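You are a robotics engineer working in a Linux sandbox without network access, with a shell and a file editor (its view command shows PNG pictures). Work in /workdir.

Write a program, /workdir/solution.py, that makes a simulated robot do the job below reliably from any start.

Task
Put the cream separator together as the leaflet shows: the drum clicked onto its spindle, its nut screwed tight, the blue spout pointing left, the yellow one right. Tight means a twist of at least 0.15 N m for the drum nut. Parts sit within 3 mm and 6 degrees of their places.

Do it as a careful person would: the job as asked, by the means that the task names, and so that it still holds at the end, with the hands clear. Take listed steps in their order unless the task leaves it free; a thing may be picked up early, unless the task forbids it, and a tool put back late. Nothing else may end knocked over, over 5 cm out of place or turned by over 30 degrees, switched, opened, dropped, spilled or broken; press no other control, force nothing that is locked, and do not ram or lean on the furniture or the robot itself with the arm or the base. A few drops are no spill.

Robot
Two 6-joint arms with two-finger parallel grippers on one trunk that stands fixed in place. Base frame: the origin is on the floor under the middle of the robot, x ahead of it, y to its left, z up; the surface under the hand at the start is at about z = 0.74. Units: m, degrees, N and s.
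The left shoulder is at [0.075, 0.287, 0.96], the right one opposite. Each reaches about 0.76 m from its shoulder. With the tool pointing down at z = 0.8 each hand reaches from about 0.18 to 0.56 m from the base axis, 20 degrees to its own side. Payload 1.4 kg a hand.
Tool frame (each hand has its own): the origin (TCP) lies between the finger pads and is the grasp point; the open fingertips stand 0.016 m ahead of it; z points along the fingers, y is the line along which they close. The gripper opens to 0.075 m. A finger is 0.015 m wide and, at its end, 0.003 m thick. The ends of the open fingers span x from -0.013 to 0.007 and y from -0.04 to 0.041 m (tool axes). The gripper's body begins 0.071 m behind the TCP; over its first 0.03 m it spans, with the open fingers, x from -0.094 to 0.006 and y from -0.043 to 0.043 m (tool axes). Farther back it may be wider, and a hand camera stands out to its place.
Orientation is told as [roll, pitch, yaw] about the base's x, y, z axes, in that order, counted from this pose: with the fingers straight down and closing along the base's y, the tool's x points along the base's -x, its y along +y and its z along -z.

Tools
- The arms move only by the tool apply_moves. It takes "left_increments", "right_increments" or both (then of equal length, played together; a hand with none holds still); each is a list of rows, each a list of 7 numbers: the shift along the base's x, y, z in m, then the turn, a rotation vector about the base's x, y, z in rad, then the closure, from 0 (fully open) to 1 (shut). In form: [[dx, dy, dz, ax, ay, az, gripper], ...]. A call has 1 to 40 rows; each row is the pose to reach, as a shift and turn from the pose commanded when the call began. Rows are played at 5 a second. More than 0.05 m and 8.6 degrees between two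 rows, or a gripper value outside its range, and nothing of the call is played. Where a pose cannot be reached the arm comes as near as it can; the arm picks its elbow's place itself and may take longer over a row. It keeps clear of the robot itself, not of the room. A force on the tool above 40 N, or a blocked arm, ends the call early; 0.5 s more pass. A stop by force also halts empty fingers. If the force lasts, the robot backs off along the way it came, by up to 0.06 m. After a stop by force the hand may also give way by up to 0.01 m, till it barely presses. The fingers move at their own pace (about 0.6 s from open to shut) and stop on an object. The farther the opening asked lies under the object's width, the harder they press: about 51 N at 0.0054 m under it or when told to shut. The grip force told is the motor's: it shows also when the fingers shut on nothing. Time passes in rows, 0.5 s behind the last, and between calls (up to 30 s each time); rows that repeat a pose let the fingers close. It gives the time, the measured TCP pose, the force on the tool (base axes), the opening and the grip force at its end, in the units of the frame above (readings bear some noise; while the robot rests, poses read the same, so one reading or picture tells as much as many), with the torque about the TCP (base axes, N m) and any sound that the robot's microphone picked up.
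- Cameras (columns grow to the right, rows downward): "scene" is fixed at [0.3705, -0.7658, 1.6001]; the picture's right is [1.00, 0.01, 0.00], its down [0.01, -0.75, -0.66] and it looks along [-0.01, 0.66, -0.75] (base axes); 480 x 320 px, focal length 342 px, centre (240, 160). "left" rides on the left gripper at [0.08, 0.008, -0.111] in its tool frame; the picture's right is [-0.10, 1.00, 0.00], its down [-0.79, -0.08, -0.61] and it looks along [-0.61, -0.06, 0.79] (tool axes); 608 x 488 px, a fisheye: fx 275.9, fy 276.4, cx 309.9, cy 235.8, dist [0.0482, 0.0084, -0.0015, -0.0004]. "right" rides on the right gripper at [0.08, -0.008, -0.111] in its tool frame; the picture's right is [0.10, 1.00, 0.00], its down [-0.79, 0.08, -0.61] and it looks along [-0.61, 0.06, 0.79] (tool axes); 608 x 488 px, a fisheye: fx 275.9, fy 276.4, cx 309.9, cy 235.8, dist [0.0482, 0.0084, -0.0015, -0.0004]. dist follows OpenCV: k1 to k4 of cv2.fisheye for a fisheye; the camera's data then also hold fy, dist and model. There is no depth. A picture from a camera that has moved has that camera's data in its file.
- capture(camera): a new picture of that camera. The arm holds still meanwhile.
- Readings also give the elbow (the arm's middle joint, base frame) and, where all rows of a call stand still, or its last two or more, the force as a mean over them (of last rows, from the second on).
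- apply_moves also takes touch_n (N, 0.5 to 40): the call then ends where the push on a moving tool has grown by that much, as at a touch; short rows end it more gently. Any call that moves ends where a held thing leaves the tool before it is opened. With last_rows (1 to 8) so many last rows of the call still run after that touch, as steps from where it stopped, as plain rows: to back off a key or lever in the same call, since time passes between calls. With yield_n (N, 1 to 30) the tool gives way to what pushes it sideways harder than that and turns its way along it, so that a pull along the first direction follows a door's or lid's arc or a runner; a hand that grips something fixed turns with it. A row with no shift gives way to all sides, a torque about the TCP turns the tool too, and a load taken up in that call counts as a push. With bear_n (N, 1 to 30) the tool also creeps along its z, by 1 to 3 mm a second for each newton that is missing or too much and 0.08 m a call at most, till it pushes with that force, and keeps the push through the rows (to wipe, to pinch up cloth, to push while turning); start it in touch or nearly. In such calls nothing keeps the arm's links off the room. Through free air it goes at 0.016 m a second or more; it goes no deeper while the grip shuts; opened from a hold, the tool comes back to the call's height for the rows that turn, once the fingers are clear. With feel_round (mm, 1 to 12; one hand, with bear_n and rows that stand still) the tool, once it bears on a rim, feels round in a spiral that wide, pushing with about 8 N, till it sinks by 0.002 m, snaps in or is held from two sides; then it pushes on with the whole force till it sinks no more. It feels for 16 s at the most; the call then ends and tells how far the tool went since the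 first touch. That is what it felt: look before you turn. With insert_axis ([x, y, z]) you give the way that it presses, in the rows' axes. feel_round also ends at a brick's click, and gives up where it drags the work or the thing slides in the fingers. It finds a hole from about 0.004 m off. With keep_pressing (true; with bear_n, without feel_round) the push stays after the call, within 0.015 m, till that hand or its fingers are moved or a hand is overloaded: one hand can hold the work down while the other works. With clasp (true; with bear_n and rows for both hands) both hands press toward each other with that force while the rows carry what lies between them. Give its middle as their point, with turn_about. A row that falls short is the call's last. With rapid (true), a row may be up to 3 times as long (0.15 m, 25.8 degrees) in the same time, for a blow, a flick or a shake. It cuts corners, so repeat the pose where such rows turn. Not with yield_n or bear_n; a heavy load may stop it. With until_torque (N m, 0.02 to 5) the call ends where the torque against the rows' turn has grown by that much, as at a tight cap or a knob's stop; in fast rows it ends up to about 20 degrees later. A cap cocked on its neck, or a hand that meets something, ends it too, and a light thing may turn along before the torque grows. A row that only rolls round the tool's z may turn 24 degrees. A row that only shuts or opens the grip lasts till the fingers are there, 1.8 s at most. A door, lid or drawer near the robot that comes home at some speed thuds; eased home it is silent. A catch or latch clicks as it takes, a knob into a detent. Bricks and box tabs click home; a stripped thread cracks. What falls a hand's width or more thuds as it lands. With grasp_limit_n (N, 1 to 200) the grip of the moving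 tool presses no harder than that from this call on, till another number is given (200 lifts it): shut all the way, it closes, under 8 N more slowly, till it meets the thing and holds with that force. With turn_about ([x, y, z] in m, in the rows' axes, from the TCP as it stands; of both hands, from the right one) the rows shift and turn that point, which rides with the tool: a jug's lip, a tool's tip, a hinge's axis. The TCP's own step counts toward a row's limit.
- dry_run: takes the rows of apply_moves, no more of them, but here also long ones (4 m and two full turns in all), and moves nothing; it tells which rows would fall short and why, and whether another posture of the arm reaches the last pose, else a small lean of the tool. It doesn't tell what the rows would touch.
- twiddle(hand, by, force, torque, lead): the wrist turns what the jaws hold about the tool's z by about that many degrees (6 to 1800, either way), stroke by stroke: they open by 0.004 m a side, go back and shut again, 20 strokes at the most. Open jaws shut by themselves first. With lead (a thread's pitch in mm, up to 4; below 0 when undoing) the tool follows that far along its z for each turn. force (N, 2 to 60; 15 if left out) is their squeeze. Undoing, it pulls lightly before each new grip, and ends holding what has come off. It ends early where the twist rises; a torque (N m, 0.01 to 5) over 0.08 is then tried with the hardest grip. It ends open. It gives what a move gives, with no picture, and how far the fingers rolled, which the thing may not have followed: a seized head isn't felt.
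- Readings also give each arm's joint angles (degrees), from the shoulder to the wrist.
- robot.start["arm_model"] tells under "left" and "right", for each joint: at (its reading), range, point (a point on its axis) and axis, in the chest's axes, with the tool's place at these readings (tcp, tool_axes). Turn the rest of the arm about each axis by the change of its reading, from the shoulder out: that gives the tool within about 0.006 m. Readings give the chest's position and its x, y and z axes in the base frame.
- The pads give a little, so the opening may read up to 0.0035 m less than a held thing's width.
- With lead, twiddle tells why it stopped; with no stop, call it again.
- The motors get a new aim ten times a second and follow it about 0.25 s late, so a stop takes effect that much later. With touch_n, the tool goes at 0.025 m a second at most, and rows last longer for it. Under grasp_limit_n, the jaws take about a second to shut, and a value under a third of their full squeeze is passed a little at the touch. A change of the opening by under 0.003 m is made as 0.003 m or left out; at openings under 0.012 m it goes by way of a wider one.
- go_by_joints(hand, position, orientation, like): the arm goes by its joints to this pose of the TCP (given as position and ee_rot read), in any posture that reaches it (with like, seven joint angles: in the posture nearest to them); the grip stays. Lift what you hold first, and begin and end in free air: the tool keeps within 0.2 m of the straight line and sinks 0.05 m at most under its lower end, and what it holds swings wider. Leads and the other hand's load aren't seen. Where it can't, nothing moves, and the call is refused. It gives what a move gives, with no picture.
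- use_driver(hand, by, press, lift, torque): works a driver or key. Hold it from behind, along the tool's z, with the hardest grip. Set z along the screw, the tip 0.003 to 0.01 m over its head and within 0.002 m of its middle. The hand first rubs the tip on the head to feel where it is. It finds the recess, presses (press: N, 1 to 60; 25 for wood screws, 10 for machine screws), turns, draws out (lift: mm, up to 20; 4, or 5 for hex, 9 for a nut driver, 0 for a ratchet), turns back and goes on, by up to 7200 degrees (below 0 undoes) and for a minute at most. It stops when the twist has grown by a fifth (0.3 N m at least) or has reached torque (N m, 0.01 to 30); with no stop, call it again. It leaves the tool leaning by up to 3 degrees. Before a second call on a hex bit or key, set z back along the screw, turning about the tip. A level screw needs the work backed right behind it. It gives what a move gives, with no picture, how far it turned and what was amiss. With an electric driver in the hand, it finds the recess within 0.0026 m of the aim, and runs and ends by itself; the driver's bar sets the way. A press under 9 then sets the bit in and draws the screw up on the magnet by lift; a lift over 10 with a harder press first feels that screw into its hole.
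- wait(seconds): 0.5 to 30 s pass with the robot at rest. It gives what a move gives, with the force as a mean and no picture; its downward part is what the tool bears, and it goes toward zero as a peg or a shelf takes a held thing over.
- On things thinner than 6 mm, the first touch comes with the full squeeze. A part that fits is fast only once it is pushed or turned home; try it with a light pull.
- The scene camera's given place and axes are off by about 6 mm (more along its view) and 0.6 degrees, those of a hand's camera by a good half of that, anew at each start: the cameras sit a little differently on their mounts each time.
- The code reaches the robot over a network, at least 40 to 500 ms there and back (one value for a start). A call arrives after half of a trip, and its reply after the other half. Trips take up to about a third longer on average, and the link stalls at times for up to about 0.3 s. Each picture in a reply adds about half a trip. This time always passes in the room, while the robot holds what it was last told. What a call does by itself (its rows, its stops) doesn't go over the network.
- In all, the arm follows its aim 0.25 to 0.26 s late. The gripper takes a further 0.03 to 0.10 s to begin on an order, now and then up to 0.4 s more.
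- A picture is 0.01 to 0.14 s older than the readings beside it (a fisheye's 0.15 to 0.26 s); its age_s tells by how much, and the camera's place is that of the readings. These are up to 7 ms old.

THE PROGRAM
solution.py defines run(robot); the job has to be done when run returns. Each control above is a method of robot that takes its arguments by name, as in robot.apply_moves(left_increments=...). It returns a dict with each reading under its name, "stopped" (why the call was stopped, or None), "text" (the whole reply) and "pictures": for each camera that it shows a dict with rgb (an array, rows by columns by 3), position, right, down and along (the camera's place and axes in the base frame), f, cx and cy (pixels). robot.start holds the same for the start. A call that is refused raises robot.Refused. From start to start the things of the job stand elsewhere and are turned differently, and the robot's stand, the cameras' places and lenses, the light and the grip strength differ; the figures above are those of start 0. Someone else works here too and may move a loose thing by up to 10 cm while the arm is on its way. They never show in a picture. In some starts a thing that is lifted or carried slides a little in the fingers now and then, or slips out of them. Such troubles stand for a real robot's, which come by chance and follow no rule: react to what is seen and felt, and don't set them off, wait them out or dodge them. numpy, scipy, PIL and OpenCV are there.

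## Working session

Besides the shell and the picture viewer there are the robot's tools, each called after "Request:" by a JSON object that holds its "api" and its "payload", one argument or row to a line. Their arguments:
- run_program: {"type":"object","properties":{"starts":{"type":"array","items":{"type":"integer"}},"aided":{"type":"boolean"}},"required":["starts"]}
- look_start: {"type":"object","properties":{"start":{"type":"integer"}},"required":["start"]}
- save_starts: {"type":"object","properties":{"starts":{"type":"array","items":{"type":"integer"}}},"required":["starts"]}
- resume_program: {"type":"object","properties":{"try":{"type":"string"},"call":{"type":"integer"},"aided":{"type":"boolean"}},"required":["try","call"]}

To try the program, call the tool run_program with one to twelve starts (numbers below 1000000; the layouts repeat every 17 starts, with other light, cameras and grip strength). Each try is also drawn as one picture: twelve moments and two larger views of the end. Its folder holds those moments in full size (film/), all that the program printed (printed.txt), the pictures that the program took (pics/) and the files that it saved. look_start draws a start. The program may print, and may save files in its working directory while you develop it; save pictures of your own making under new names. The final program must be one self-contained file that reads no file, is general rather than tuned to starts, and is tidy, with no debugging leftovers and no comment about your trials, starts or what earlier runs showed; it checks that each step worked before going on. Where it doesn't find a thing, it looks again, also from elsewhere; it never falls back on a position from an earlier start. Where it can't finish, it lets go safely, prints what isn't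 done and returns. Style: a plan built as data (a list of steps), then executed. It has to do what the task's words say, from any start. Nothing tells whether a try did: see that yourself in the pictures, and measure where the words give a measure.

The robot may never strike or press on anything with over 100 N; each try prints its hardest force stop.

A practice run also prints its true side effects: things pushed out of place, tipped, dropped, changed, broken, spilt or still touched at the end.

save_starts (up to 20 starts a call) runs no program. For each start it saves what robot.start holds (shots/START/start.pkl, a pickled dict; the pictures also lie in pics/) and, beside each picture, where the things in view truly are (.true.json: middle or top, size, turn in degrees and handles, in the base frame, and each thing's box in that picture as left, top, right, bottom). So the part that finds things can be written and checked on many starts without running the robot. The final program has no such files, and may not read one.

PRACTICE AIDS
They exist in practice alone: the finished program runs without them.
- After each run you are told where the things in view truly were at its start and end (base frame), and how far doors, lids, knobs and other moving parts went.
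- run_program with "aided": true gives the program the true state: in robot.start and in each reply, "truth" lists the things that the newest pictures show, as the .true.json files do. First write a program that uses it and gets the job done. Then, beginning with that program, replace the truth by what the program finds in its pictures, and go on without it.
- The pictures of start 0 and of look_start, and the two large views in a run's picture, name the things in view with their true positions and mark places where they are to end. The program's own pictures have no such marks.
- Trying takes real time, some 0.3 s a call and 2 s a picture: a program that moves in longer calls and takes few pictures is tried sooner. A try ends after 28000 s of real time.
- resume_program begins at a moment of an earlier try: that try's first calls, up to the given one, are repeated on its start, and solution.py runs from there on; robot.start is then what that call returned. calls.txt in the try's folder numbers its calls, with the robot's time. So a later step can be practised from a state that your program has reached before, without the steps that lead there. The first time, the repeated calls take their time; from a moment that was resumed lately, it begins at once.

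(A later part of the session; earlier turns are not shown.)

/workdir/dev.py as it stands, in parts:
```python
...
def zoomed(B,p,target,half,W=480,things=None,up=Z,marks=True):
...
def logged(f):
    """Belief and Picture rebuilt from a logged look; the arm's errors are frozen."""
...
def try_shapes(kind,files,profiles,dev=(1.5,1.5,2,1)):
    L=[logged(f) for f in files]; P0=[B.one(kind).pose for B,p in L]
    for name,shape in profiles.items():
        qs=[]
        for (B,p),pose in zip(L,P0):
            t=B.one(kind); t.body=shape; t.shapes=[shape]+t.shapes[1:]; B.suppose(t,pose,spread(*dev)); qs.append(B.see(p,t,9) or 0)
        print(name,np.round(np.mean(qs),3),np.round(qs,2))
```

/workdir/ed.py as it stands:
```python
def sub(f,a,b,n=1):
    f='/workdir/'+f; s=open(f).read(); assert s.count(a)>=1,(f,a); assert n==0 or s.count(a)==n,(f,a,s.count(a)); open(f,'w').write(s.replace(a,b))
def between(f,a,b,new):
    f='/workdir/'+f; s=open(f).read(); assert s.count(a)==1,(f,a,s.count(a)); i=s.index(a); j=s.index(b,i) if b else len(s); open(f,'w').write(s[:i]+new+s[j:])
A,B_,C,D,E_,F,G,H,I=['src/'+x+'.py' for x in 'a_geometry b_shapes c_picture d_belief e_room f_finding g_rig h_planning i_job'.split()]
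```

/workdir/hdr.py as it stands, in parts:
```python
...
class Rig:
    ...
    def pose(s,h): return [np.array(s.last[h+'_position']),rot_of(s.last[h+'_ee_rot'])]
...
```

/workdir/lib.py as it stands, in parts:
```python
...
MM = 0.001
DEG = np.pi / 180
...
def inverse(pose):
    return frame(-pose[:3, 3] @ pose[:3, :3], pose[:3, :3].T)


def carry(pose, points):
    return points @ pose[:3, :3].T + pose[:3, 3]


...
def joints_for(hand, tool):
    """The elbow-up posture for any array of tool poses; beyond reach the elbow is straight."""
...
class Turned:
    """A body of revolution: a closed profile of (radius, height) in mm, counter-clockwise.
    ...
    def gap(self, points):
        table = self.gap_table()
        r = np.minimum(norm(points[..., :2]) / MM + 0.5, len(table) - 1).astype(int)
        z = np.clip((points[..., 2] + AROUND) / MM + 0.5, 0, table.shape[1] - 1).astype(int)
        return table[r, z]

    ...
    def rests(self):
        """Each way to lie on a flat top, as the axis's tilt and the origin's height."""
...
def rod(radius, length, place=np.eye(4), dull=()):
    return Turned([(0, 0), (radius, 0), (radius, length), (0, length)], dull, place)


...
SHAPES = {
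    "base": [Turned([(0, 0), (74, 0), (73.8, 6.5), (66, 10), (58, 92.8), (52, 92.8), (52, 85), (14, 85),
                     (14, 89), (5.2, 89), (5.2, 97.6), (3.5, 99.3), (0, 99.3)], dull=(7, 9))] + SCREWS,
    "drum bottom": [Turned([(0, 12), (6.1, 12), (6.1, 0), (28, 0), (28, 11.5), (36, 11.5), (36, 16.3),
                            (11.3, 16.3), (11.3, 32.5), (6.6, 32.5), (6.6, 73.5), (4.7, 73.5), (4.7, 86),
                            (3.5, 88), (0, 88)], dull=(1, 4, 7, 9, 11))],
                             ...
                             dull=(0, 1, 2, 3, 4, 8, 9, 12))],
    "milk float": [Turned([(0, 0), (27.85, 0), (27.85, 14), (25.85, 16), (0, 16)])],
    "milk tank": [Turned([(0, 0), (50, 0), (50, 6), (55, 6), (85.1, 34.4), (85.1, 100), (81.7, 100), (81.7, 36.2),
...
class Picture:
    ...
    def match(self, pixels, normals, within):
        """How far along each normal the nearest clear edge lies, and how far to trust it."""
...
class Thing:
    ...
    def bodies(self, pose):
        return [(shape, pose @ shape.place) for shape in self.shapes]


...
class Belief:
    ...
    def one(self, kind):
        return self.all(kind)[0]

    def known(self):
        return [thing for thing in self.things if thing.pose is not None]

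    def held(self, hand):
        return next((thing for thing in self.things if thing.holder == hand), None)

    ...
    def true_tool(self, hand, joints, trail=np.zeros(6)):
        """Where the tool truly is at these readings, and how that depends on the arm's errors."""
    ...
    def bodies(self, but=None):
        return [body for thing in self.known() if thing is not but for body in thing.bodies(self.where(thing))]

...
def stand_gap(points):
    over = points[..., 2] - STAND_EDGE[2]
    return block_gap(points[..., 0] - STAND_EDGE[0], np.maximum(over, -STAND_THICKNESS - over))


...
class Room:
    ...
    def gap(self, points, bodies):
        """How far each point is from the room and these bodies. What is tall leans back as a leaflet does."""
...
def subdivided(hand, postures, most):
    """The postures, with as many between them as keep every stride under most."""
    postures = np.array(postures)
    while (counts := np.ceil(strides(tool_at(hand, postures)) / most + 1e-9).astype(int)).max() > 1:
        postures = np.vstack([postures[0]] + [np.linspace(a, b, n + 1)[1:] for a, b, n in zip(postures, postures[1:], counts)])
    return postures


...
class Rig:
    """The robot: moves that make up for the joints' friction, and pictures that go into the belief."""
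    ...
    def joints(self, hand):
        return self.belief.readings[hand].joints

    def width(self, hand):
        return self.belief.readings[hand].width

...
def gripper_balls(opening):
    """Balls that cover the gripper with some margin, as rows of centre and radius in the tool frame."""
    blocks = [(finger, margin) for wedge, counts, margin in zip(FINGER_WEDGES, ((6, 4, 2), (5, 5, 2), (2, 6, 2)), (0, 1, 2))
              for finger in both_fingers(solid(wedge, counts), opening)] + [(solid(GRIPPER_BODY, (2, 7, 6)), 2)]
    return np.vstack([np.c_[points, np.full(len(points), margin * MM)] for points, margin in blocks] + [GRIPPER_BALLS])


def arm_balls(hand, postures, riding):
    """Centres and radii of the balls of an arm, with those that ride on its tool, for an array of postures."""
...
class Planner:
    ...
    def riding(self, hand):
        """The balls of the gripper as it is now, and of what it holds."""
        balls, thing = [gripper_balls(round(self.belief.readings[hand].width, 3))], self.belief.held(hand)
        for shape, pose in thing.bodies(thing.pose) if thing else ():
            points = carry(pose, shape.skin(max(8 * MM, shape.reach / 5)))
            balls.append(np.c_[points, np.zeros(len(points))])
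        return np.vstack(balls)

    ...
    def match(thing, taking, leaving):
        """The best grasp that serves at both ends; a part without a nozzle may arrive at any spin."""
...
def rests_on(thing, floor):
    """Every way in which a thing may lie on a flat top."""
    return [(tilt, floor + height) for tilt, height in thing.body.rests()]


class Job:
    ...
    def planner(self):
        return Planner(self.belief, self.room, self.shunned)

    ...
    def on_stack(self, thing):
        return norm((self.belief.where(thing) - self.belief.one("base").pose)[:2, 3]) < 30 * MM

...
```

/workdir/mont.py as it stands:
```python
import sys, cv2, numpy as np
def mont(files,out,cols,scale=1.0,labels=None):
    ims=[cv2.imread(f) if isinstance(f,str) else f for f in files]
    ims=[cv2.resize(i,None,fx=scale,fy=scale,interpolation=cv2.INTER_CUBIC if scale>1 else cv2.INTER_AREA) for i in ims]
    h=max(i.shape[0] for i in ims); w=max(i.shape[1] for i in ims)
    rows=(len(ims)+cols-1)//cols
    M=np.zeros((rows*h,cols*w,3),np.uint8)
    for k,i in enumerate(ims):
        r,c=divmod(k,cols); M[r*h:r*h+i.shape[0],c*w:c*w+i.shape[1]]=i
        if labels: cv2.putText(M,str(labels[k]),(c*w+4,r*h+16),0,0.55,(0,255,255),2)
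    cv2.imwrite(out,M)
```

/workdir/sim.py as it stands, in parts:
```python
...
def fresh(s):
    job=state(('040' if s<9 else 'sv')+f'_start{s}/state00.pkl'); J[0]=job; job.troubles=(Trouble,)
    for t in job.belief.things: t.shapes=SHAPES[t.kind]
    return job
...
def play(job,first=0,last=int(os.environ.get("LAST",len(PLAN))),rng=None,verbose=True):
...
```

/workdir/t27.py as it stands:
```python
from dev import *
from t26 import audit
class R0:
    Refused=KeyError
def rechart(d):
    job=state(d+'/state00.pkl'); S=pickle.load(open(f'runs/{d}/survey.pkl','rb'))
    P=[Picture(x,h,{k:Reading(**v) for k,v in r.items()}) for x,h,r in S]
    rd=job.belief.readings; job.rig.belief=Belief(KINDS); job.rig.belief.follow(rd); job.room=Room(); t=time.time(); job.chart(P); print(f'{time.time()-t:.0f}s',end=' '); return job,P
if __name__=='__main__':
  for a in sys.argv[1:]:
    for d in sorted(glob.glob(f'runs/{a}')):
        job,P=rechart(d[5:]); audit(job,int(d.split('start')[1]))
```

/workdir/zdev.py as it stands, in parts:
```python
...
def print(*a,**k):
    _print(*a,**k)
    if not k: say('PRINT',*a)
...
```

Request:
{"api": "resume_program", "payload": {
  "try": "050_start46",
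  "call": 203,
  "aided": true
}}

```text
start 46: the program ran to its end; ended at 1420 s after 360 calls; force stops 0; side effects: none; picture: runs/053_start46/film.png
truly, at the start (base frame, m): cone disc middle [0.206, -0.158, 0.771], turned -92.0 degrees; cone disc middle [0.203, -0.246, 0.771], turned -92.0 degrees; cone disc middle [0.2, -0.334, 0.771], turned -92.0 degrees; cone disc middle [0.294, -0.161, 0.771], turned -92.0 degrees; cone disc middle [0.291, -0.249, 0.771], turned -92.0 degrees; cone disc middle [0.288, -0.337, 0.771], turned -92.0 degrees; top disc middle [0.382, -0.164, 0.777], turned -92.0 degrees; drum hood middle [0.576, 0.139, 0.769], turned 73.0 degrees; skim spout middle [0.238, 0.39, 0.765], turned 97.0 degrees; cream spout middle [0.418, 0.237, 0.765], turned 86.0 degrees; float chamber middle [0.314, 0.601, 0.758], turned -83.0 degrees; milk float middle [0.422, -0.007, 0.748], turned 75.0 degrees; milk tank middle [0.624, 0.337, 0.79], turned 49.0 degrees; tank stopper middle [0.376, -0.34, 0.813], turned -92.0 degrees; drum bottom middle [0.236, 0.104, 0.762], turned 123.0 degrees; drum nut middle [0.427, -0.347, 0.753], turned 88.0 degrees
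truly, at the end (base frame, m): drum hood middle [0.354, 0.079, 0.874], turned 43.0 degrees; skim spout middle [0.238, 0.39, 0.765], turned 97.0 degrees; cream spout middle [0.418, 0.237, 0.765], turned 86.0 degrees; float chamber middle [0.314, 0.601, 0.758], turned -83.0 degrees; milk float middle [0.422, -0.007, 0.748], turned 75.0 degrees; milk tank middle [0.624, 0.337, 0.79], turned 49.0 degrees; tank stopper middle [0.376, -0.34, 0.813], turned -92.0 degrees; drum bottom middle [0.355, 0.08, 0.873], turned 43.0 degrees; drum nut middle [0.355, 0.08, 0.91], turned 161.0 degrees; drying board middle [0.291, -0.249, 0.762], turned -92.0 degrees; separator leaflet middle [0.669, -0.163, 0.873], turned -87.0 degrees
```

```bash
cd /workdir; grep -E "SEARCH|guesses|FOUND|PRINT|NOTE|FORCE|TAKE|<|CHECK" runs/053_start46/trace.txt | cut -c1-250
```

```text
[203 509] SEARCH drum nut
[215 535]   guesses 0.15 3 0.56 [ 420.3 -348.7  747.3] [36.5 -4.1] ; 0.56 [ 425.7 -349.8  746. ] [23.6 -2.9] ; 0.36 [ 429.4 -349.6  752.9] [2.4 0.7]
[215 535] FOUND drum nut [ 423.9 -349.5  747.8] [30.7 -1.1 48.3] [ 3.6 -0.8  0.5]
[215 535] SEARCH drum nut
[229 570]   guesses 0.15 3 0.59 [ 425.6 -351.   746.4] [27.6  0.2] ; 0.58 [ 427.6 -355.3  744.1] [23.6 -2.6] ; 0.55 [ 426.  -347.2  748.3] [17.9 -0.7] ; 0.42 [ 432.2 -373.4  735.7] [22.7  0. ]
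[229 570] FOUND drum nut [ 425.7 -350.8  746.7] [28.7 -1.4 49.6] [ 5.4 -2.1 -0.6]
[229 570] SEARCH drum nut
[244 606]   guesses 0.15 3 0.31 [ 167.1 -202.3  772.3] [56.5 -3.4]
[258 640]   guesses 0.03 3 
[276 680]   guesses 0.3 7 0.38 [ 424.5 -349.2  748.6] [31.7  1.1]
[288 706]   guesses 0.03 3 0.62 [ 424.5 -349.2  748.6] [31.7  1.1] ; 0.61 [ 425.5 -351.   748.3] [22.6  5.4] ; 0.40 [ 430.9 -349.8  740.2] [-6.3 -0.5] ; 0.38 [ 428.3 -350.   753.5] [6.2 1.2]
[288 706] FOUND drum nut [ 424.5 -349.6  747.7] [29.5 -0.7 49.1] [ 4.2 -0.9  0.4]
[288 706] SEARCH milk float
[302 739]   guesses 0.15 3 0.53 [421.6  -8.5 756. ] [-3.8  3.4] ; 0.51 [421.9  -9.1 740. ] [0. 0.]
[306 747] look l base.66 <disc0.47> | base [0. 0. 0.] tilt[ 0. -0.] yaw-0
[316 774]   guesses 0.03 3 0.61 [421.6  -8.5 756. ] [-3.8  3.4] ; 0.49 [421.9  -8.9 754.8] [-4.  3.] ; 0.46 [421.4  -8.9 740. ] [0. 0.]
[316 774] FOUND milk float [421.2  -9.  752.3] [  0.3   5.2 -57.1] [-0.3 -0.5 11.5]
[316 774] SEARCH tank stopper
[328 800]   guesses 0.15 3 0.58 [ 376.8 -343.5  752. ] [0. 0.] ; 0.46 [ 377.5 -344.1  752. ] [0. 0.] ; 0.33 [ 570.7 -253.8  745.6] [  2.9 -57.2]
[328 800] FOUND tank stopper [ 376.7 -343.1  752.1] [ 0.   0.  57.3] [ 0.1 -0.5 -0.2]
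[328 800] SEARCH drum hood
[342 835]   guesses 0.15 3 0.55 [576.1 137.9 740. ] [0. 0.] ; 0.44 [575.9 137.5 740. ] [0. 0.]
[354 862] look l base.57 disc.49 top.47 floa.47 <bott0.24> | base [0. 0. 0.] tilt[0. 0.] yaw-0
[354 862]   guesses 0.03 3 0.60 [576.1 137.9 740. ] [0. 0.] ; 0.60 [575.5 137.3 740. ] [0. 0.] ; 0.48 [576.1 136.9 740. ] [0. 0.]
[354 862] FOUND drum hood [575.3 137.5 740.9] [ 0.   0.3 57.3] [0.3 0.5 0.8]
[354 862] CHECKPOINT 5 call 354
[354 862] TAKE cone disc right cost0.4 w56 tilt20 h10 [ 287.8 -343.5  771.8] [-14.4  13.2 143.   25.3  70.4 -94.7] 
[372 906] look r base.65 skim.49 disc.62 <disc0.46> | disc [  0.3  -0.5 167.6] tilt[ 0.  -0.3] yaw-30
[384 927] CHECKPOINT 6 call 384
[384 927] TAKE cone disc right cost0.4 w56 tilt20 h10 [ 291.4 -255.4  771.5] [  7.2  12.5 144.1  20.9  70.3 -83. ] 
[411 982] CHECKPOINT 7 call 411
[411 982] TAKE top disc right cost0.2 w56 tilt20 h10 [ 379.  -167.2  771.3] [ 22.7  25.7 125.5   8.9  90.7   2.3] 
[415 993] look r base.57 cham.48 top.65 <disc0.47> | top [  27.9 -244.3   21.5] tilt[ 0.1 -0.2] yaw0
[424 1011] look r base.66 skim.47 top.62 <disc0.49> | top [  0.9   2.2 188.3] tilt[-0.2 -0.1] yaw30
[426 1014] look r base.65 skim.48 top.64 <disc0.47> | top [ -0.2   0.9 169.4] tilt[-0.4 -0.2] yaw30
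[438 1036] CHECKPOINT 8 call 438
[438 1036] TAKE drum hood left cost0.1 w66 tilt20 h25 [571.3 137.1 765.5] [17.9 62.7 58.3 39.  92.7  7.7] 
[461 1089] CHECKPOINT 9 call 461
[461 1089] TAKE drum nut right cost0.3 w30 tilt20 h18 [ 431.2 -348.   764.5] [ -5.5  55.8  75.4  60.6 100.5  25.2] 
[563 1420] CHECKPOINT 10 call 563
```

```bash
cd /workdir; export OMP_NUM_THREADS=1 OPENBLAS_NUM_THREADS=1; cat > t49.py <<'E'
from dev import *
import re
files=[]
for run in sorted(glob.glob('runs/050_start*')+glob.glob('runs/048_start2*')):
    L=[int(m[1]) for l in open(run+'/trace.txt') if (m:=re.match(r'\[(\d+) \d+\] look .*\| floa',l))]
    files+=[f'{run}/look{n:04}.pkl' for n in L[:2]]
ims=[]
for f in files[:16:2]+files[1:9:2]:
    B,p=logged(f); t=B.one('milk float'); ims.append(zoomed(B,p,carry(t.pose,t.middle),0.042,W=360,things=[t],marks=len(ims)%2==1))
cv2.imwrite('v/a.png',np.vstack([np.hstack(ims[i:i+4]) for i in (0,4,8)]))
R=27.85
try_shapes('milk float',files,{'now':SHAPES['milk float'][0],
 'dull3':Turned([(0,0),(R,0),(R,14),(R-2,16),(0,16)],dull=(3,)),'dull2':Turned([(0,0),(R,0),(R,14),(R-2,16),(0,16)],dull=(2,)),
 'rod16':rod(R,16),'rod15':rod(R,15),'rod15.5':rod(R,15.5),
 'both':Turned([(0,0),(R-2,0),(R,2),(R,14),(R-2,16),(0,16)],dull=(1,4)),
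 'c1':Turned([(0,0),(R,0),(R,15),(R-1,16),(0,16)],dull=(3,)),'c1b':Turned([(0,0),(R,0),(R,15),(R-1,16),(0,16)],dull=(2,))})
E
python3 t49.py
```

```text
now 0.618 [0.73 0.66 0.62 0.63 0.67 0.74 0.74 0.66 0.72 0.69 0.   0.   0.54 0.53 0.77 0.74 0.69 0.75 0.53 0.83 0.72 0.65 0.52 0.59 0.7  0.66]
dull3 0.665 [0.74 0.67 0.77 0.7  0.66 0.7  0.75 0.71 0.77 0.75 0.   0.   0.69 0.71 0.77 0.63 0.74 0.71 0.65 0.77 0.76 0.7  0.68 0.71 0.83 0.72]
dull2 0.565 [0.68 0.58 0.54 0.57 0.66 0.76 0.81 0.57 0.67 0.64 0.   0.   0.71 0.49 0.75 0.67 0.65 0.71 0.78 0.91 0.68 0.6  0.   0.   0.65 0.62]
rod16 0.618 [0.65 0.59 0.65 0.68 0.71 0.66 0.66 0.62 0.67 0.67 0.   0.   0.71 0.69 0.74 0.66 0.71 0.62 0.6  0.75 0.67 0.67 0.66 0.67 0.69 0.66]
rod15 0.627 [0.69 0.6  0.69 0.69 0.69 0.6  0.71 0.64 0.71 0.69 0.   0.   0.71 0.71 0.73 0.63 0.7  0.64 0.62 0.77 0.68 0.64 0.69 0.71 0.74 0.64]
rod15.5 0.62 [0.67 0.59 0.67 0.68 0.71 0.63 0.68 0.66 0.68 0.69 0.   0.   0.73 0.71 0.75 0.62 0.7  0.61 0.6  0.76 0.66 0.64 0.67 0.69 0.71 0.61]
both 0.686 [0.77 0.69 0.82 0.85 0.74 0.54 0.76 0.74 0.81 0.8  0.   0.   0.7  0.7  0.81 0.67 0.84 0.72 0.55 0.78 0.8  0.67 0.7  0.76 0.87 0.75]
c1 0.6 [0.67 0.59 0.69 0.64 0.66 0.58 0.71 0.59 0.71 0.68 0.   0.   0.72 0.71 0.66 0.56 0.65 0.51 0.61 0.75 0.65 0.53 0.67 0.71 0.75 0.58]
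c1b 0.596 [0.67 0.62 0.48 0.63 0.55 0.67 0.68 0.64 0.63 0.66 0.   0.   0.63 0.54 0.78 0.71 0.7  0.71 0.7  0.92 0.69 0.55 0.61 0.53 0.54 0.64]
```

View /workdir/v/a.png

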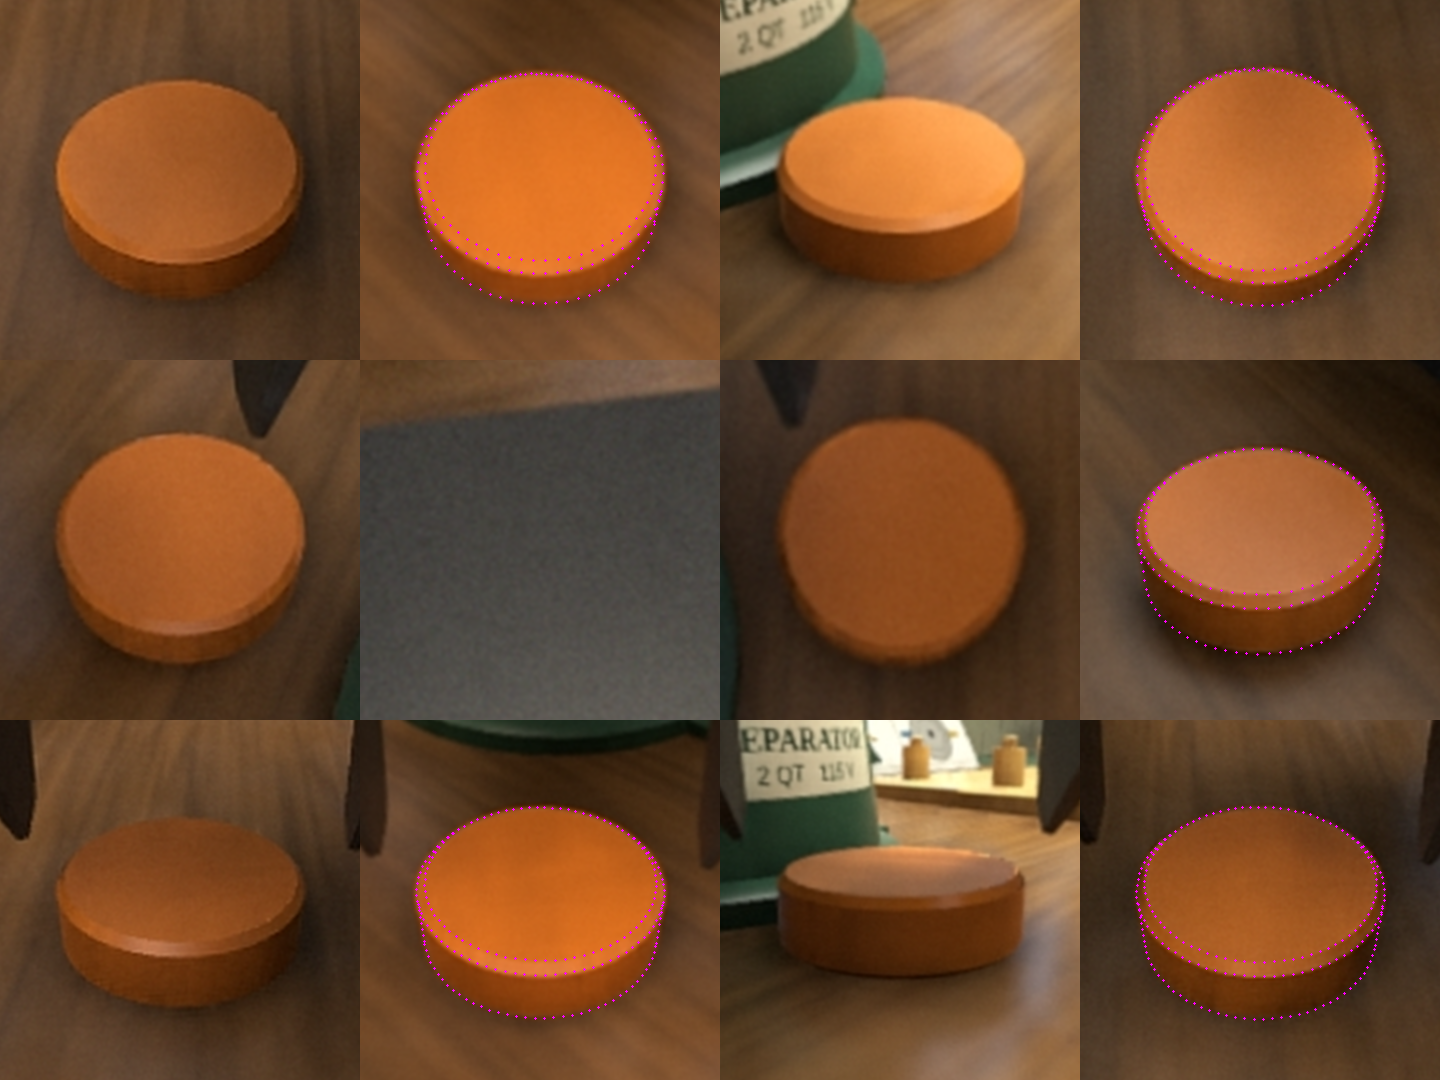

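```bash
cd /workdir; export OMP_NUM_THREADS=1 OPENBLAS_NUM_THREADS=1; cat > t49.py <<'E'
from dev import *
import re
files=[]
for run in sorted(glob.glob('runs/050_start*')+glob.glob('runs/048_start2*')):
    L=[int(m[1]) for l in open(run+'/trace.txt') if (m:=re.match(r'\[(\d+) \d+\] look .*floa\.\d+.*\| floa',l))]
    files+=[f'{run}/look{n:04}.pkl' for n in L[:2]+L[-2:]]
files+=[f'runs/053_start46/look{n:04}.pkl' for n in ()]
def F(R,c,dull): return Turned([(0,0),(R-c,0),(R,c),(R,16-c),(R-c,16),(0,16)],dull=dull)
import io,contextlib
b=io.StringIO()
with contextlib.redirect_stdout(b): try_shapes('milk float',files,{'now':SHAPES['milk float'][0],**{f'{R} {c} {d}':F(R,c,d) for R in (27.85,28) for c in (1.5,2,2.5) for d in ((1,4),(1,),(4,))}},dev=(1,0.7,1,1))
for l in b.getvalue().replace('\n ',' ').split('\n'):
    if l: v=np.array(l.split('[')[1].strip(']').split(),float); print(l.split('[')[0],np.sort(v)[:6])
E
python3 t49.py
```

```text
now 0.677  [0.52 0.52 0.52 0.53 0.56 0.57]
27.85 1.5 (1, 4) 0.775  [0.48 0.53 0.63 0.66 0.67 0.69]
27.85 1.5 (1,) 0.627  [0.51 0.52 0.53 0.53 0.54 0.54]
27.85 1.5 (4,) 0.771  [0.42 0.54 0.63 0.66 0.66 0.69]
27.85 2 (1, 4) 0.741  [0.47 0.52 0.57 0.63 0.64 0.66]
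27.85 2 (1,) 0.678  [0.52 0.52 0.53 0.53 0.55 0.56]
27.85 2 (4,) 0.74  [0.53 0.56 0.56 0.63 0.63 0.63]
27.85 2.5 (1, 4) 0.668  [0.43 0.44 0.47 0.5  0.51 0.52]
27.85 2.5 (1,) 0.554  [0.35 0.38 0.45 0.46 0.46 0.48]
27.85 2.5 (4,) 0.665  [0.42 0.48 0.48 0.49 0.51 0.51]
28 1.5 (1, 4) 0.775  [0.48 0.51 0.59 0.64 0.66 0.7 ]
28 1.5 (1,) 0.626  [0.5  0.52 0.54 0.54 0.55 0.56]
28 1.5 (4,) 0.769  [0.46 0.47 0.63 0.63 0.68 0.68]
28 2 (1, 4) 0.735  [0.45 0.49 0.49 0.64 0.65 0.65]
28 2 (1,) 0.674  [0.52 0.52 0.53 0.53 0.55 0.57]
28 2 (4,) 0.73  [0.46 0.47 0.52 0.54 0.6  0.61]
28 2.5 (1, 4) 0.66  [0.43 0.44 0.48 0.49 0.49 0.5 ]
28 2.5 (1,) 0.559  [0.37 0.39 0.46 0.47 0.48 0.48]
28 2.5 (4,) 0.66  [0.42 0.42 0.47 0.48 0.49 0.49]
```

```bash
cd /workdir; export OMP_NUM_THREADS=1 OPENBLAS_NUM_THREADS=1; cat > e8.py <<'E'
from ed import *
sub(B_,'Turned([(0, 0), (27.85, 0), (27.85, 14), (25.85, 16), (0, 16)])','Turned([(0, 0), (26.4, 0), (27.9, 1.5), (27.9, 14.5), (26.4, 16), (0, 16)], dull=(1, 4))')
sub(I,'''    """Every way in which a thing may lie on a flat top."""
    return [(tilt, floor + height) for tilt, height in thing.body.rests()]
''','''    """Every way in which a thing may lie on a flat top. The nut and the float are the same either way up."""
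    return [(tilt, floor + height) for tilt, height in thing.body.rests()
            if tilt < 170 * DEG or thing.kind not in ("drum nut", "milk float")]
''')
E
python3 e8.py; python3 -c "
from dev import *
for k in SHAPES: print(k,[(round(t/DEG),round(h*1000)) for t,h in SHAPES[k][0].rests()])"; cat sim.py | head -70; (python3 t27.py '050_start3*' '050_start41' '050_start42' > v/o1.txt 2>&1 &  python3 t27.py '050_start43' '050_start44' '050_start46' '050_start47' '050_start48' > v/o2.txt 2>&1; wait); cat v/o1.txt v/o2.txt | cut -c1-250
```

```text
base [(0, 0), (100, 74), (173, 99)]
drum bottom [(0, 0), (114, 40), (55, 23)]
cone disc [(0, 0), (130, 23), (180, 18)]
top disc [(0, 0), (120, 25), (180, 30)]
drum hood [(0, 0), (119, 43), (180, 58), (90, 33)]
drum nut [(0, 0), (180, 13), (90, 15)]
skim spout [(0, 0), (180, 50), (90, 55)]
cream spout [(0, 0), (180, 50), (90, 55)]
float chamber [(0, 0), (180, 36), (90, 55)]
milk float [(0, 0), (180, 16), (90, 28)]
milk tank [(0, 0), (180, 100), (90, 85)]
tank stopper [(0, 0), (180, 122), (87, 6)]
"""kinematic dry run of the plan on a saved survey"""
from dev import *
import builtins
LOG=[]; J=[None]; LOW=[9,'']
def setq(rig,hand,q,w=None):
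    rd=dict(rig.belief.readings); rd[hand]=Reading(q,np.zeros(6),rd[hand].width if w is None else w); rig.belief.readings=rd; rig.commands[hand]=q
def move(rig,hand,postures,pace,free=True):
    job=J[0]; P=subdivided(hand,np.vstack([rig.joints(hand),postures]),8*MM)
    if joint_room(P).min()<-0.5*DEG: LOG.append(f'LIMIT{joint_room(P).min()/DEG:.0f}'+sys._getframe(1).f_code.co_name+str(np.minimum(P-JOINT_LOW,JOINT_HIGH-P).min(0).argmin()))
    T=joints_for(hand,np.array([rig.belief.true_tool(hand,q)[0] for q in P[::2]]))
    held=rig.belief.held(hand)
    c=job.planner.clearance(hand,T,gripper_balls(round(rig.width(hand),3)),rig.belief.bodies(but=held)).min()
    if c<LOW[0] and sys._getframe(1).f_code.co_name!='screw' and not (sys._getframe(2).f_code.co_name=='urge' and rig.width(hand)<0.02): LOW[:]=c,sys._getframe(1).f_code.co_name+'/'+sys._getframe(2).f_code.co_name
    if held and free and not job.on_stack(held) and sys._getframe(2).f_code.co_name not in('insert',):
        R=job.planner.riding(hand)[len(gripper_balls(round(rig.width(hand),3))):]; cs=arm_balls(hand,T,R)[0][:,:len(R)].reshape(-1,3); cs=cs[cs[:,2]>TABLE+(0.056 if held.kind in ON_PEGS+('tank stopper',) else 0.02)]
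        if len(cs) and (c:=job.room.gap(cs,rig.belief.bodies(but=held)).min())<0.004: LOG.append(f'HELD{c*1000:.0f}{sys._getframe(1).f_code.co_name}')
    DIST[0]+=len(paced(hand,P,pace))
    setq(rig,hand,np.array(postures[-1]))
DIST=[0]
Rig.move=move
Rig.reaches=lambda *a: True
def set_opening(rig,hand,o,force=200):
    rig.closure[hand]=float(np.clip(1-o/OPEN,0,1)); setq(rig,hand,rig.joints(hand),J[0].grasp.grip.width*MM if o==0 else min(o,OPEN))
Rig.set_opening=set_opening
def press(rig,hand,tool,f): setq(rig,hand,rig.belief.joints_to(hand,tool)); rig.sounds+='snap'
Rig.press=press
def wind(rig,hand,tools):
    P=np.array([rig.belief.joints_to(hand,t) for t in tools])
    if joint_room(P).min()<0: LOG.append('WINDLIMIT')
    setq(rig,hand,P[-1]); W[0]+=1; return 1.0*(J[0].lifted(rig.belief.one('drum nut'),PLAN[9][1])<0.2)
W=[0]
Rig.wind=wind
def look(job,hand,wanted=None): job.picture=types.SimpleNamespace(eye=(job.belief.tool(hand)@MOUNT[hand])[:3,3]); N[0]+=1; return set(job.belief.known())
N=[0]
Job.look=look
lib.find_yaw=lambda B,P,t: t.pose
def search(job,thing,part=None): thing.missed=False
Job.search=search
ap=Job.approach
def approach(job,thing,g):
    if g: LOG.append(f'{g.hand[0]}{g.cost:.1f}'+('S' if g.stage is not None else ''))
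    return ap(job,thing,g)
Job.approach=approach
lib.print=lambda *a: LOG.append('!'+' '.join(map(str,a)))
def fresh(s):
    job=state(('040' if s<9 else 'sv')+f'_start{s}/state00.pkl'); J[0]=job; job.troubles=(Trouble,)
    for t in job.belief.things: t.shapes=SHAPES[t.kind]
    return job
def shove(job,thing,rng,far=0.1):
    B=job.belief; old=thing.pose
    for _ in range(300):
        a=rng.uniform(0,7); new=shifted(old,rng.uniform(0.04,far)*np.array([np.cos(a),np.sin(a),0]))
        skin=np.vstack([carry(p,s.skin(8*MM)) for s,p in thing.bodies(new)]); skin[:,2]=np.maximum(skin[:,2],TABLE+9*MM)
        if job.room.gap(skin,B.bodies(but=thing)).min()>8*MM and job.room.to_edge[grid_cells(skin)].min()>0 and skin[:,0].min()>0.17: thing.pose=new; return True
def play(job,first=0,last=int(os.environ.get("LAST",len(PLAN))),rng=None,verbose=True):
    out=[]
    for i in range(first,last):
        action,part=PLAN[i]; LOG.clear(); LOW[:]=9,''; t=time.time()
        if rng is not None and action=='fit' and part.kind not in ON_PEGS+('tank stopper',) and rng.random()<0.5:
            if shove(job,job.belief.one(part.kind),rng): LOG.append('~')
        if action=='aim':
            th=job.belief.one(part.kind); th.pose=th.pose@frame(rotation=turn(RANDOM.choice([-12,12])*DEG*Z))
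        try: getattr(job,action)(part); ok=True
        except Trouble as e: ok=False; LOG[:]=list(dict.fromkeys(LOG))+['FAILED']
        if LOG: out.append(f"{part.kind.split()[0 if 'spout' in part.kind or 'top' in part.kind[:3] else -1][:4]}:"+','.join(LOG)+(f'[{LOW[0]*1000:.0f} {LOW[1]}]' if LOW[0]<-0.0005 else '')+(f'({time.time()-t:.0f}s)' if time.time()-t>8 else ''))
        if not ok: break
    return ' '.join(out)
if __name__=='__main__':
    for a in sys.argv[1:]:
        s=int(a); job=fresh(s%17); t=time.time(); DIST[0]=N[0]=0
25s 34 base [404.49  80.94] yaw0.0 frame [-0.51  0.58  0.09] 0.1 []
24s 36 base [354.19  32.47] yaw-0.0 frame [-0.62  2.12  0.15] 0.1 []
25s 38 base [404.85  30.62] yaw-0.0 frame [-0.04  0.27  0.12] 0.1 []
24s 41 base [355.06  80.41] yaw0.0 frame [ 0.26 -0.09  0.11] 0.1 []
23s 42 base [505.21 -21.29] yaw-0.0 frame [ 0.18 -1.32  0.13] 0.1 []
24s 43 base [354.94 -23.37] yaw0.0 frame [ 0.35 -3.64  0.08] 0.3 []
26s 44 base [354.38  28.13] yaw0.0 frame [-0.28 -2.52  0.08] 0.3 []
24s 46 base [355.2   77.63] yaw0.1 frame [ 0.51 -3.09  0.2 ] 0.2 [('drum nut', [2.0, -2.0, 1.0], 12, 0)]
24s 47 base [404.28 131.75] yaw-0.1 frame [-0.34  1.49  0.09] 0.2 []
24s 48 base [354.49  27.57] yaw0.2 frame [-0.09 -2.64  0.09] 0.2 []
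```

```bash
cd /workdir; export OMP_NUM_THREADS=1 OPENBLAS_NUM_THREADS=1; python3 -c "import dev"; (timeout 570 python3 sim.py 0 1 2 3 4 5 6 7 > v/o1.txt 2>&1 & timeout 570 python3 sim.py 8 9 10 11 12 13 14 15 16 > v/o2.txt 2>&1; wait); cat v/o1.txt v/o2.txt | cut -c1-420
```

```text
0 bott:r2.4,l0.3 disc:r0.5 disc:r0.9 disc:r1.2 disc:r0.2 disc:r0.3 disc:r0.3 top:r0.3 hood:l0.1 nut:r0.5 skim:l0.3 crea:l0.5 skim:l0.1 crea:l0.1 cham:l0.6 floa:l1.7[-2 pass_gate/insert] tank:l0.8 stop:r0.9 skim:l0.6 crea:r0.4 | 59s rows2446 looks118
1 bott:l0.5 disc:l0.4 disc:r0.5 disc:r0.4 disc:r0.4 disc:r0.5 disc:r0.4 top:r0.5 hood:l0.0 nut:r0.8 skim:l0.2 crea:l0.7 skim:l0.1 crea:r0.1 cham:l0.6 floa:l0.9[-1 pass_gate/insert] tank:l1.1 stop:r0.9 skim:l0.7 crea:r0.4 | 53s rows2318 looks115
2 bott:r0.5 disc:r0.6 disc:r0.3 disc:r0.6 disc:r0.1 disc:r0.1 disc:r0.1 top:r0.1 hood:r0.1 nut:r0.3 skim:l0.2 crea:l0.4 skim:l0.1 crea:l0.1 cham:l0.6 floa:l3.2[-3 go/travel] tank:l0.8 stop:r0.5 skim:l1.1 crea:r0.6 | 68s rows2219 looks115
3 bott:r4.3S,r2.4,l0.3(11s) disc:r0.5 disc:r0.6 disc:r0.3 disc:r0.4 disc:r0.2 disc:r0.2 top:r0.2 hood:l0.4 nut:r0.3 skim:l0.3 crea:l0.2 skim:l0.2 crea:l0.1 cham:l0.6 floa:r0.8 tank:l0.8 stop:r0.5 skim:l0.5 crea:r0.5 | 61s rows2562 looks123
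4 bott:l4.5S,r2.4,l0.3(11s) disc:r0.5 disc:r0.3 disc:r0.6 disc:r0.4 disc:r0.2 disc:r0.2 top:r0.2 hood:l0.0 nut:r0.3 skim:l0.3 crea:l0.2 skim:l0.2 crea:r0.1 cham:l0.6 floa:l2.1[-1 pass_gate/insert] tank:l1.1 stop:r0.5 skim:l0.5 crea:r0.5 | 60s rows2581 looks123
5 bott:l3.1,r0.3 disc:r0.2 disc:r0.2 disc:r0.1 disc:r0.1 disc:r0.1 disc:r0.2 top:r0.1 hood:r0.0 nut:r0.3 skim:l0.2 crea:l0.7 skim:l0.1 crea:r0.1 cham:l0.6 floa:r0.5 tank:l1.1 stop:r0.5 skim:l0.5 crea:r0.6 | 54s rows2401 looks118
6 bott:l0.5 disc:r0.3 disc:r0.5 disc:r0.5 disc:r0.2 disc:r0.2 disc:r0.2 top:r0.2 hood:l0.2 nut:l0.4 skim:l0.3 crea:l1.2 skim:l0.2 crea:r0.1 cham:l0.6 floa:l2.6[-2 pass_gate/insert] tank:l1.2 stop:r0.5 skim:l0.5 crea:r0.5 | 56s rows2307 looks115
7 bott:r3.8,HELD1lift,l0.3 disc:r1.0 disc:r1.0 disc:r1.1 disc:r0.3 disc:r0.4 disc:r0.4 top:r0.2 hood:r0.0 nut:r0.3 skim:l0.4 crea:l0.6 skim:l0.2 crea:l0.1 cham:l0.6 floa:l1.8[-1 pass_gate/insert] tank:l0.8 stop:r0.6 skim:l0.4 crea:r0.6,!cream spout: the right arm can't reach,r0.8 | 58s rows2437 looks121
8 bott:r4.9S,r2.4,r1.4(10s) disc:r0.4 disc:r0.4 disc:r0.4 disc:r0.4 disc:r0.4 disc:r0.4 top:r0.4 hood:r0.2 nut:r0.7 skim:l0.6 crea:l0.5 skim:l0.6 crea:r0.2 cham:l1.0 floa:r1.0[-1 pass_gate/insert] tank:l1.5 stop:r0.8 skim:l1.0 crea:r0.8 | 51s rows2430 looks123
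9 bott:r5.0S,r2.9,l0.4(15s) disc:r0.8 disc:r0.2 disc:r0.8 disc:r0.7 disc:r0.2 disc:r0.2 top:r0.2 hood:l0.6 nut:r0.3 floa:r4.1S skim:l1.0,HELD-4lift crea:l0.5 skim:l0.1 crea:r0.1 cham:l0.6 floa:r1.6[-2 pass_gate/insert] tank:l0.8 stop:r0.5 skim:l0.8 crea:r0.5 | 74s rows2773 looks128
10 bott:l5.0S,r3.0,l0.3[-2 glide/rise](17s) disc:r0.6 disc:r0.9 disc:r0.2 disc:r0.8 disc:r0.2 disc:r0.3 top:r0.1 hood:l0.2 nut:r0.4 skim:l0.4 crea:l0.4 skim:l0.1 crea:r0.0 cham:l0.6 floa:l0.8[-1 pass_gate/insert] tank:l0.9 stop:r0.5 skim:l1.2 crea:r0.6 | 77s rows2634 looks123
11 bott:l3.5,r0.3 disc:r0.1 disc:r0.1 disc:r0.1 disc:r0.1 disc:r0.1 disc:r0.2 top:r0.1 hood:r0.0 nut:r0.3 skim:l0.7 crea:l0.9 skim:r0.1 crea:l0.1 cham:l0.6 floa:r1.0 tank:l0.8 stop:r0.5 skim:l0.7 crea:r0.5 | 60s rows2515 looks118
12 bott:l3.9,l0.3 disc:r1.2 disc:r1.4 disc:r0.3 disc:r0.4 disc:r1.0 disc:r0.4 top:r0.2 hood:l0.2 nut:r0.4 skim:l0.2 crea:l0.4 skim:l0.2 crea:r0.0 cham:l0.6 floa:l2.4[-1 pass_gate/insert] tank:l0.8 stop:r0.6 skim:l0.4 crea:r0.3 | 60s rows2480 looks118
13 bott:l0.5 disc:l0.5 disc:r0.6 disc:l0.4 disc:r0.4 disc:r0.5 disc:r0.4 top:r0.5 hood:l0.0 nut:l1.4 skim:l0.3 crea:l0.6 skim:l0.2 crea:r0.0 cham:l1.3 floa:l1.1[-1 pass_gate/insert] tank:l1.2 stop:r0.9 skim:l0.6 crea:r0.7 | 53s rows2378 looks115
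14 bott:r5.1S,r2.6,l0.3(14s) disc:r0.8 disc:r0.5 disc:r0.3 disc:r0.7 disc:r0.2 disc:r0.2 top:r0.2 hood:l0.3 nut:r0.3 skim:l0.6 crea:l0.2 skim:l0.2 crea:r0.0 cham:l0.6 floa:l0.5 tank:l0.8 stop:r0.5 skim:l0.9 crea:r0.5 | 67s rows2570 looks123
15 bott:r4.4S,r2.2,l0.3(10s) disc:r0.8 disc:r0.3 disc:r0.3 disc:r0.4 disc:r0.2 disc:r0.2 top:r0.2 hood:l0.0 nut:l0.5 skim:l0.4 crea:l0.5 skim:l0.2 crea:l0.1 cham:l0.6 floa:l1.4[-2 pass_gate/insert] tank:l1.8 stop:r0.5 skim:l0.6 crea:r0.5 | 61s rows2513 looks123
16 bott:r2.5,l0.3 disc:r0.7 disc:r0.8 disc:r0.8 disc:l0.2 disc:r0.4 disc:r0.5 top:l0.3 hood:l0.1 nut:r0.9 skim:l0.2 crea:l0.4 skim:l0.1 crea:l0.1 cham:l0.6 floa:l0.5 tank:l0.8 stop:r0.9 skim:l0.5 crea:r0.3 | 57s rows2546 looks118
```

```bash
cd /workdir; export OMP_NUM_THREADS=1 OPENBLAS_NUM_THREADS=1; cat > t50.py <<'E'
import sim
from sim import *
old=sim.move
def mv(rig,hand,postures,pace,free=True):
    job=J[0]; P=subdivided(hand,np.vstack([rig.joints(hand),postures]),4*MM); B=rig.belief
    T=joints_for(hand,np.array([B.true_tool(hand,q)[0] for q in P])); held=B.held(hand)
    R=job.planner.riding(hand); n=len(gripper_balls(round(rig.width(hand),3)))
    cs,rad=arm_balls(hand,T,R); name=sys._getframe(1).f_code.co_name+'/'+sys._getframe(2).f_code.co_name
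    if name.split('/')[0] in('go','lift') or name=='glide/rise':
      for t in B.known():
        if t is held: continue
        g=np.min([s.gap(carry(inverse(p),cs.reshape(-1,3))) for s,p in t.bodies(t.pose)],0).reshape(cs.shape[:2])-rad
        if g.min()<0.0005 and not(held and job.on_stack(held)) : i,j=np.unravel_index(g.argmin(),g.shape); print(name,held and held.kind,'vs',t.kind,t.pose[:3,3],f'{g.min()*1000:.1f} step {i}/{len(P)} ball {j}/{n}/{len(R)}',cs[i,j],'start',g[0].min())
      g=stand_gap(cs)-rad
      if g.min()<0.002: i,j=np.unravel_index(g.argmin(),g.shape); print(name,held and held.kind,'vs stand',f'{g.min()*1000:.1f} step {i}/{len(P)} ball {j}/{n}/{len(R)}',cs[i,j])
    return old(rig,hand,postures,pace,free)
Rig.move=mv
for a in sys.argv[1:]:
    job=fresh(int(a)); print(a,play(job))
E
(python3 t50.py 2 > v/o1.txt 2>&1 & python3 t50.py 9 > v/o2.txt 2>&1; wait); cat v/o1.txt v/o2.txt | cut -c1-330
```

```text
lift/fetch milk float vs skim spout [0.36 0.03 0.83] -3.2 step 12/14 ball 230/333/498 [0.3  0.03 0.86] start 0.01400000075995922
lift/fetch milk float vs cream spout [0.36 0.03 0.87] -3.2 step 12/14 ball 326/333/498 [0.3  0.03 0.9 ] start 0.017137660041451452
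go/travel milk float vs skim spout [0.36 0.03 0.83] -3.2 step 4/181 ball 230/333/498 [0.3  0.03 0.87] start -0.0030000000474974513
go/travel milk float vs cream spout [0.36 0.03 0.87] -3.2 step 1/181 ball 285/333/498 [0.31 0.04 0.88] start -0.002200000766199082
go/travel milk float vs float chamber [0.36 0.03 0.92] -2.0 step 5/181 ball 326/333/498 [0.3  0.03 0.92] start 0.007000002771615985
2 bott:r0.5 disc:r0.6 disc:r0.3 disc:r0.6 disc:r0.1 disc:r0.1 disc:r0.1 top:r0.1 hood:r0.1 nut:r0.3 skim:l0.2 crea:l0.4 skim:l0.2[-8 mv/glide] crea:l0.1[-8 mv/glide] cham:l0.6 floa:l3.2[-3 mv/go] tank:l0.8 stop:r0.5 skim:l0.5[-9 mv/glide] crea:r0.6[-9 mv/glide]
glide/rise None vs drum bottom [ 0.37 -0.52  0.78] -1.0 step 5/13 ball 48/333/333 [ 0.36 -0.5   0.77] start 0.0035000001080334187
lift/fetch skim spout vs stand -4.2 step 4/26 ball 571/333/921 [0.16 0.22 0.8 ]
9 bott:r5.0S,r2.9,l0.4(16s) disc:r0.8 disc:r0.2 disc:r0.8 disc:r0.7 disc:r0.2 disc:r0.2 top:r0.2 hood:l0.6 nut:r0.3 floa:r4.1S(8s) skim:l1.0,HELD-4mv crea:l0.5 skim:l0.1[-9 mv/glide] crea:r0.1[-9 mv/glide] cham:l0.6 floa:r1.6[-2 mv/pass_gate] tank:l0.8 stop:r0.5 skim:l0.8[-8 mv/glide] crea:r0.6[-8 mv/glide]
```

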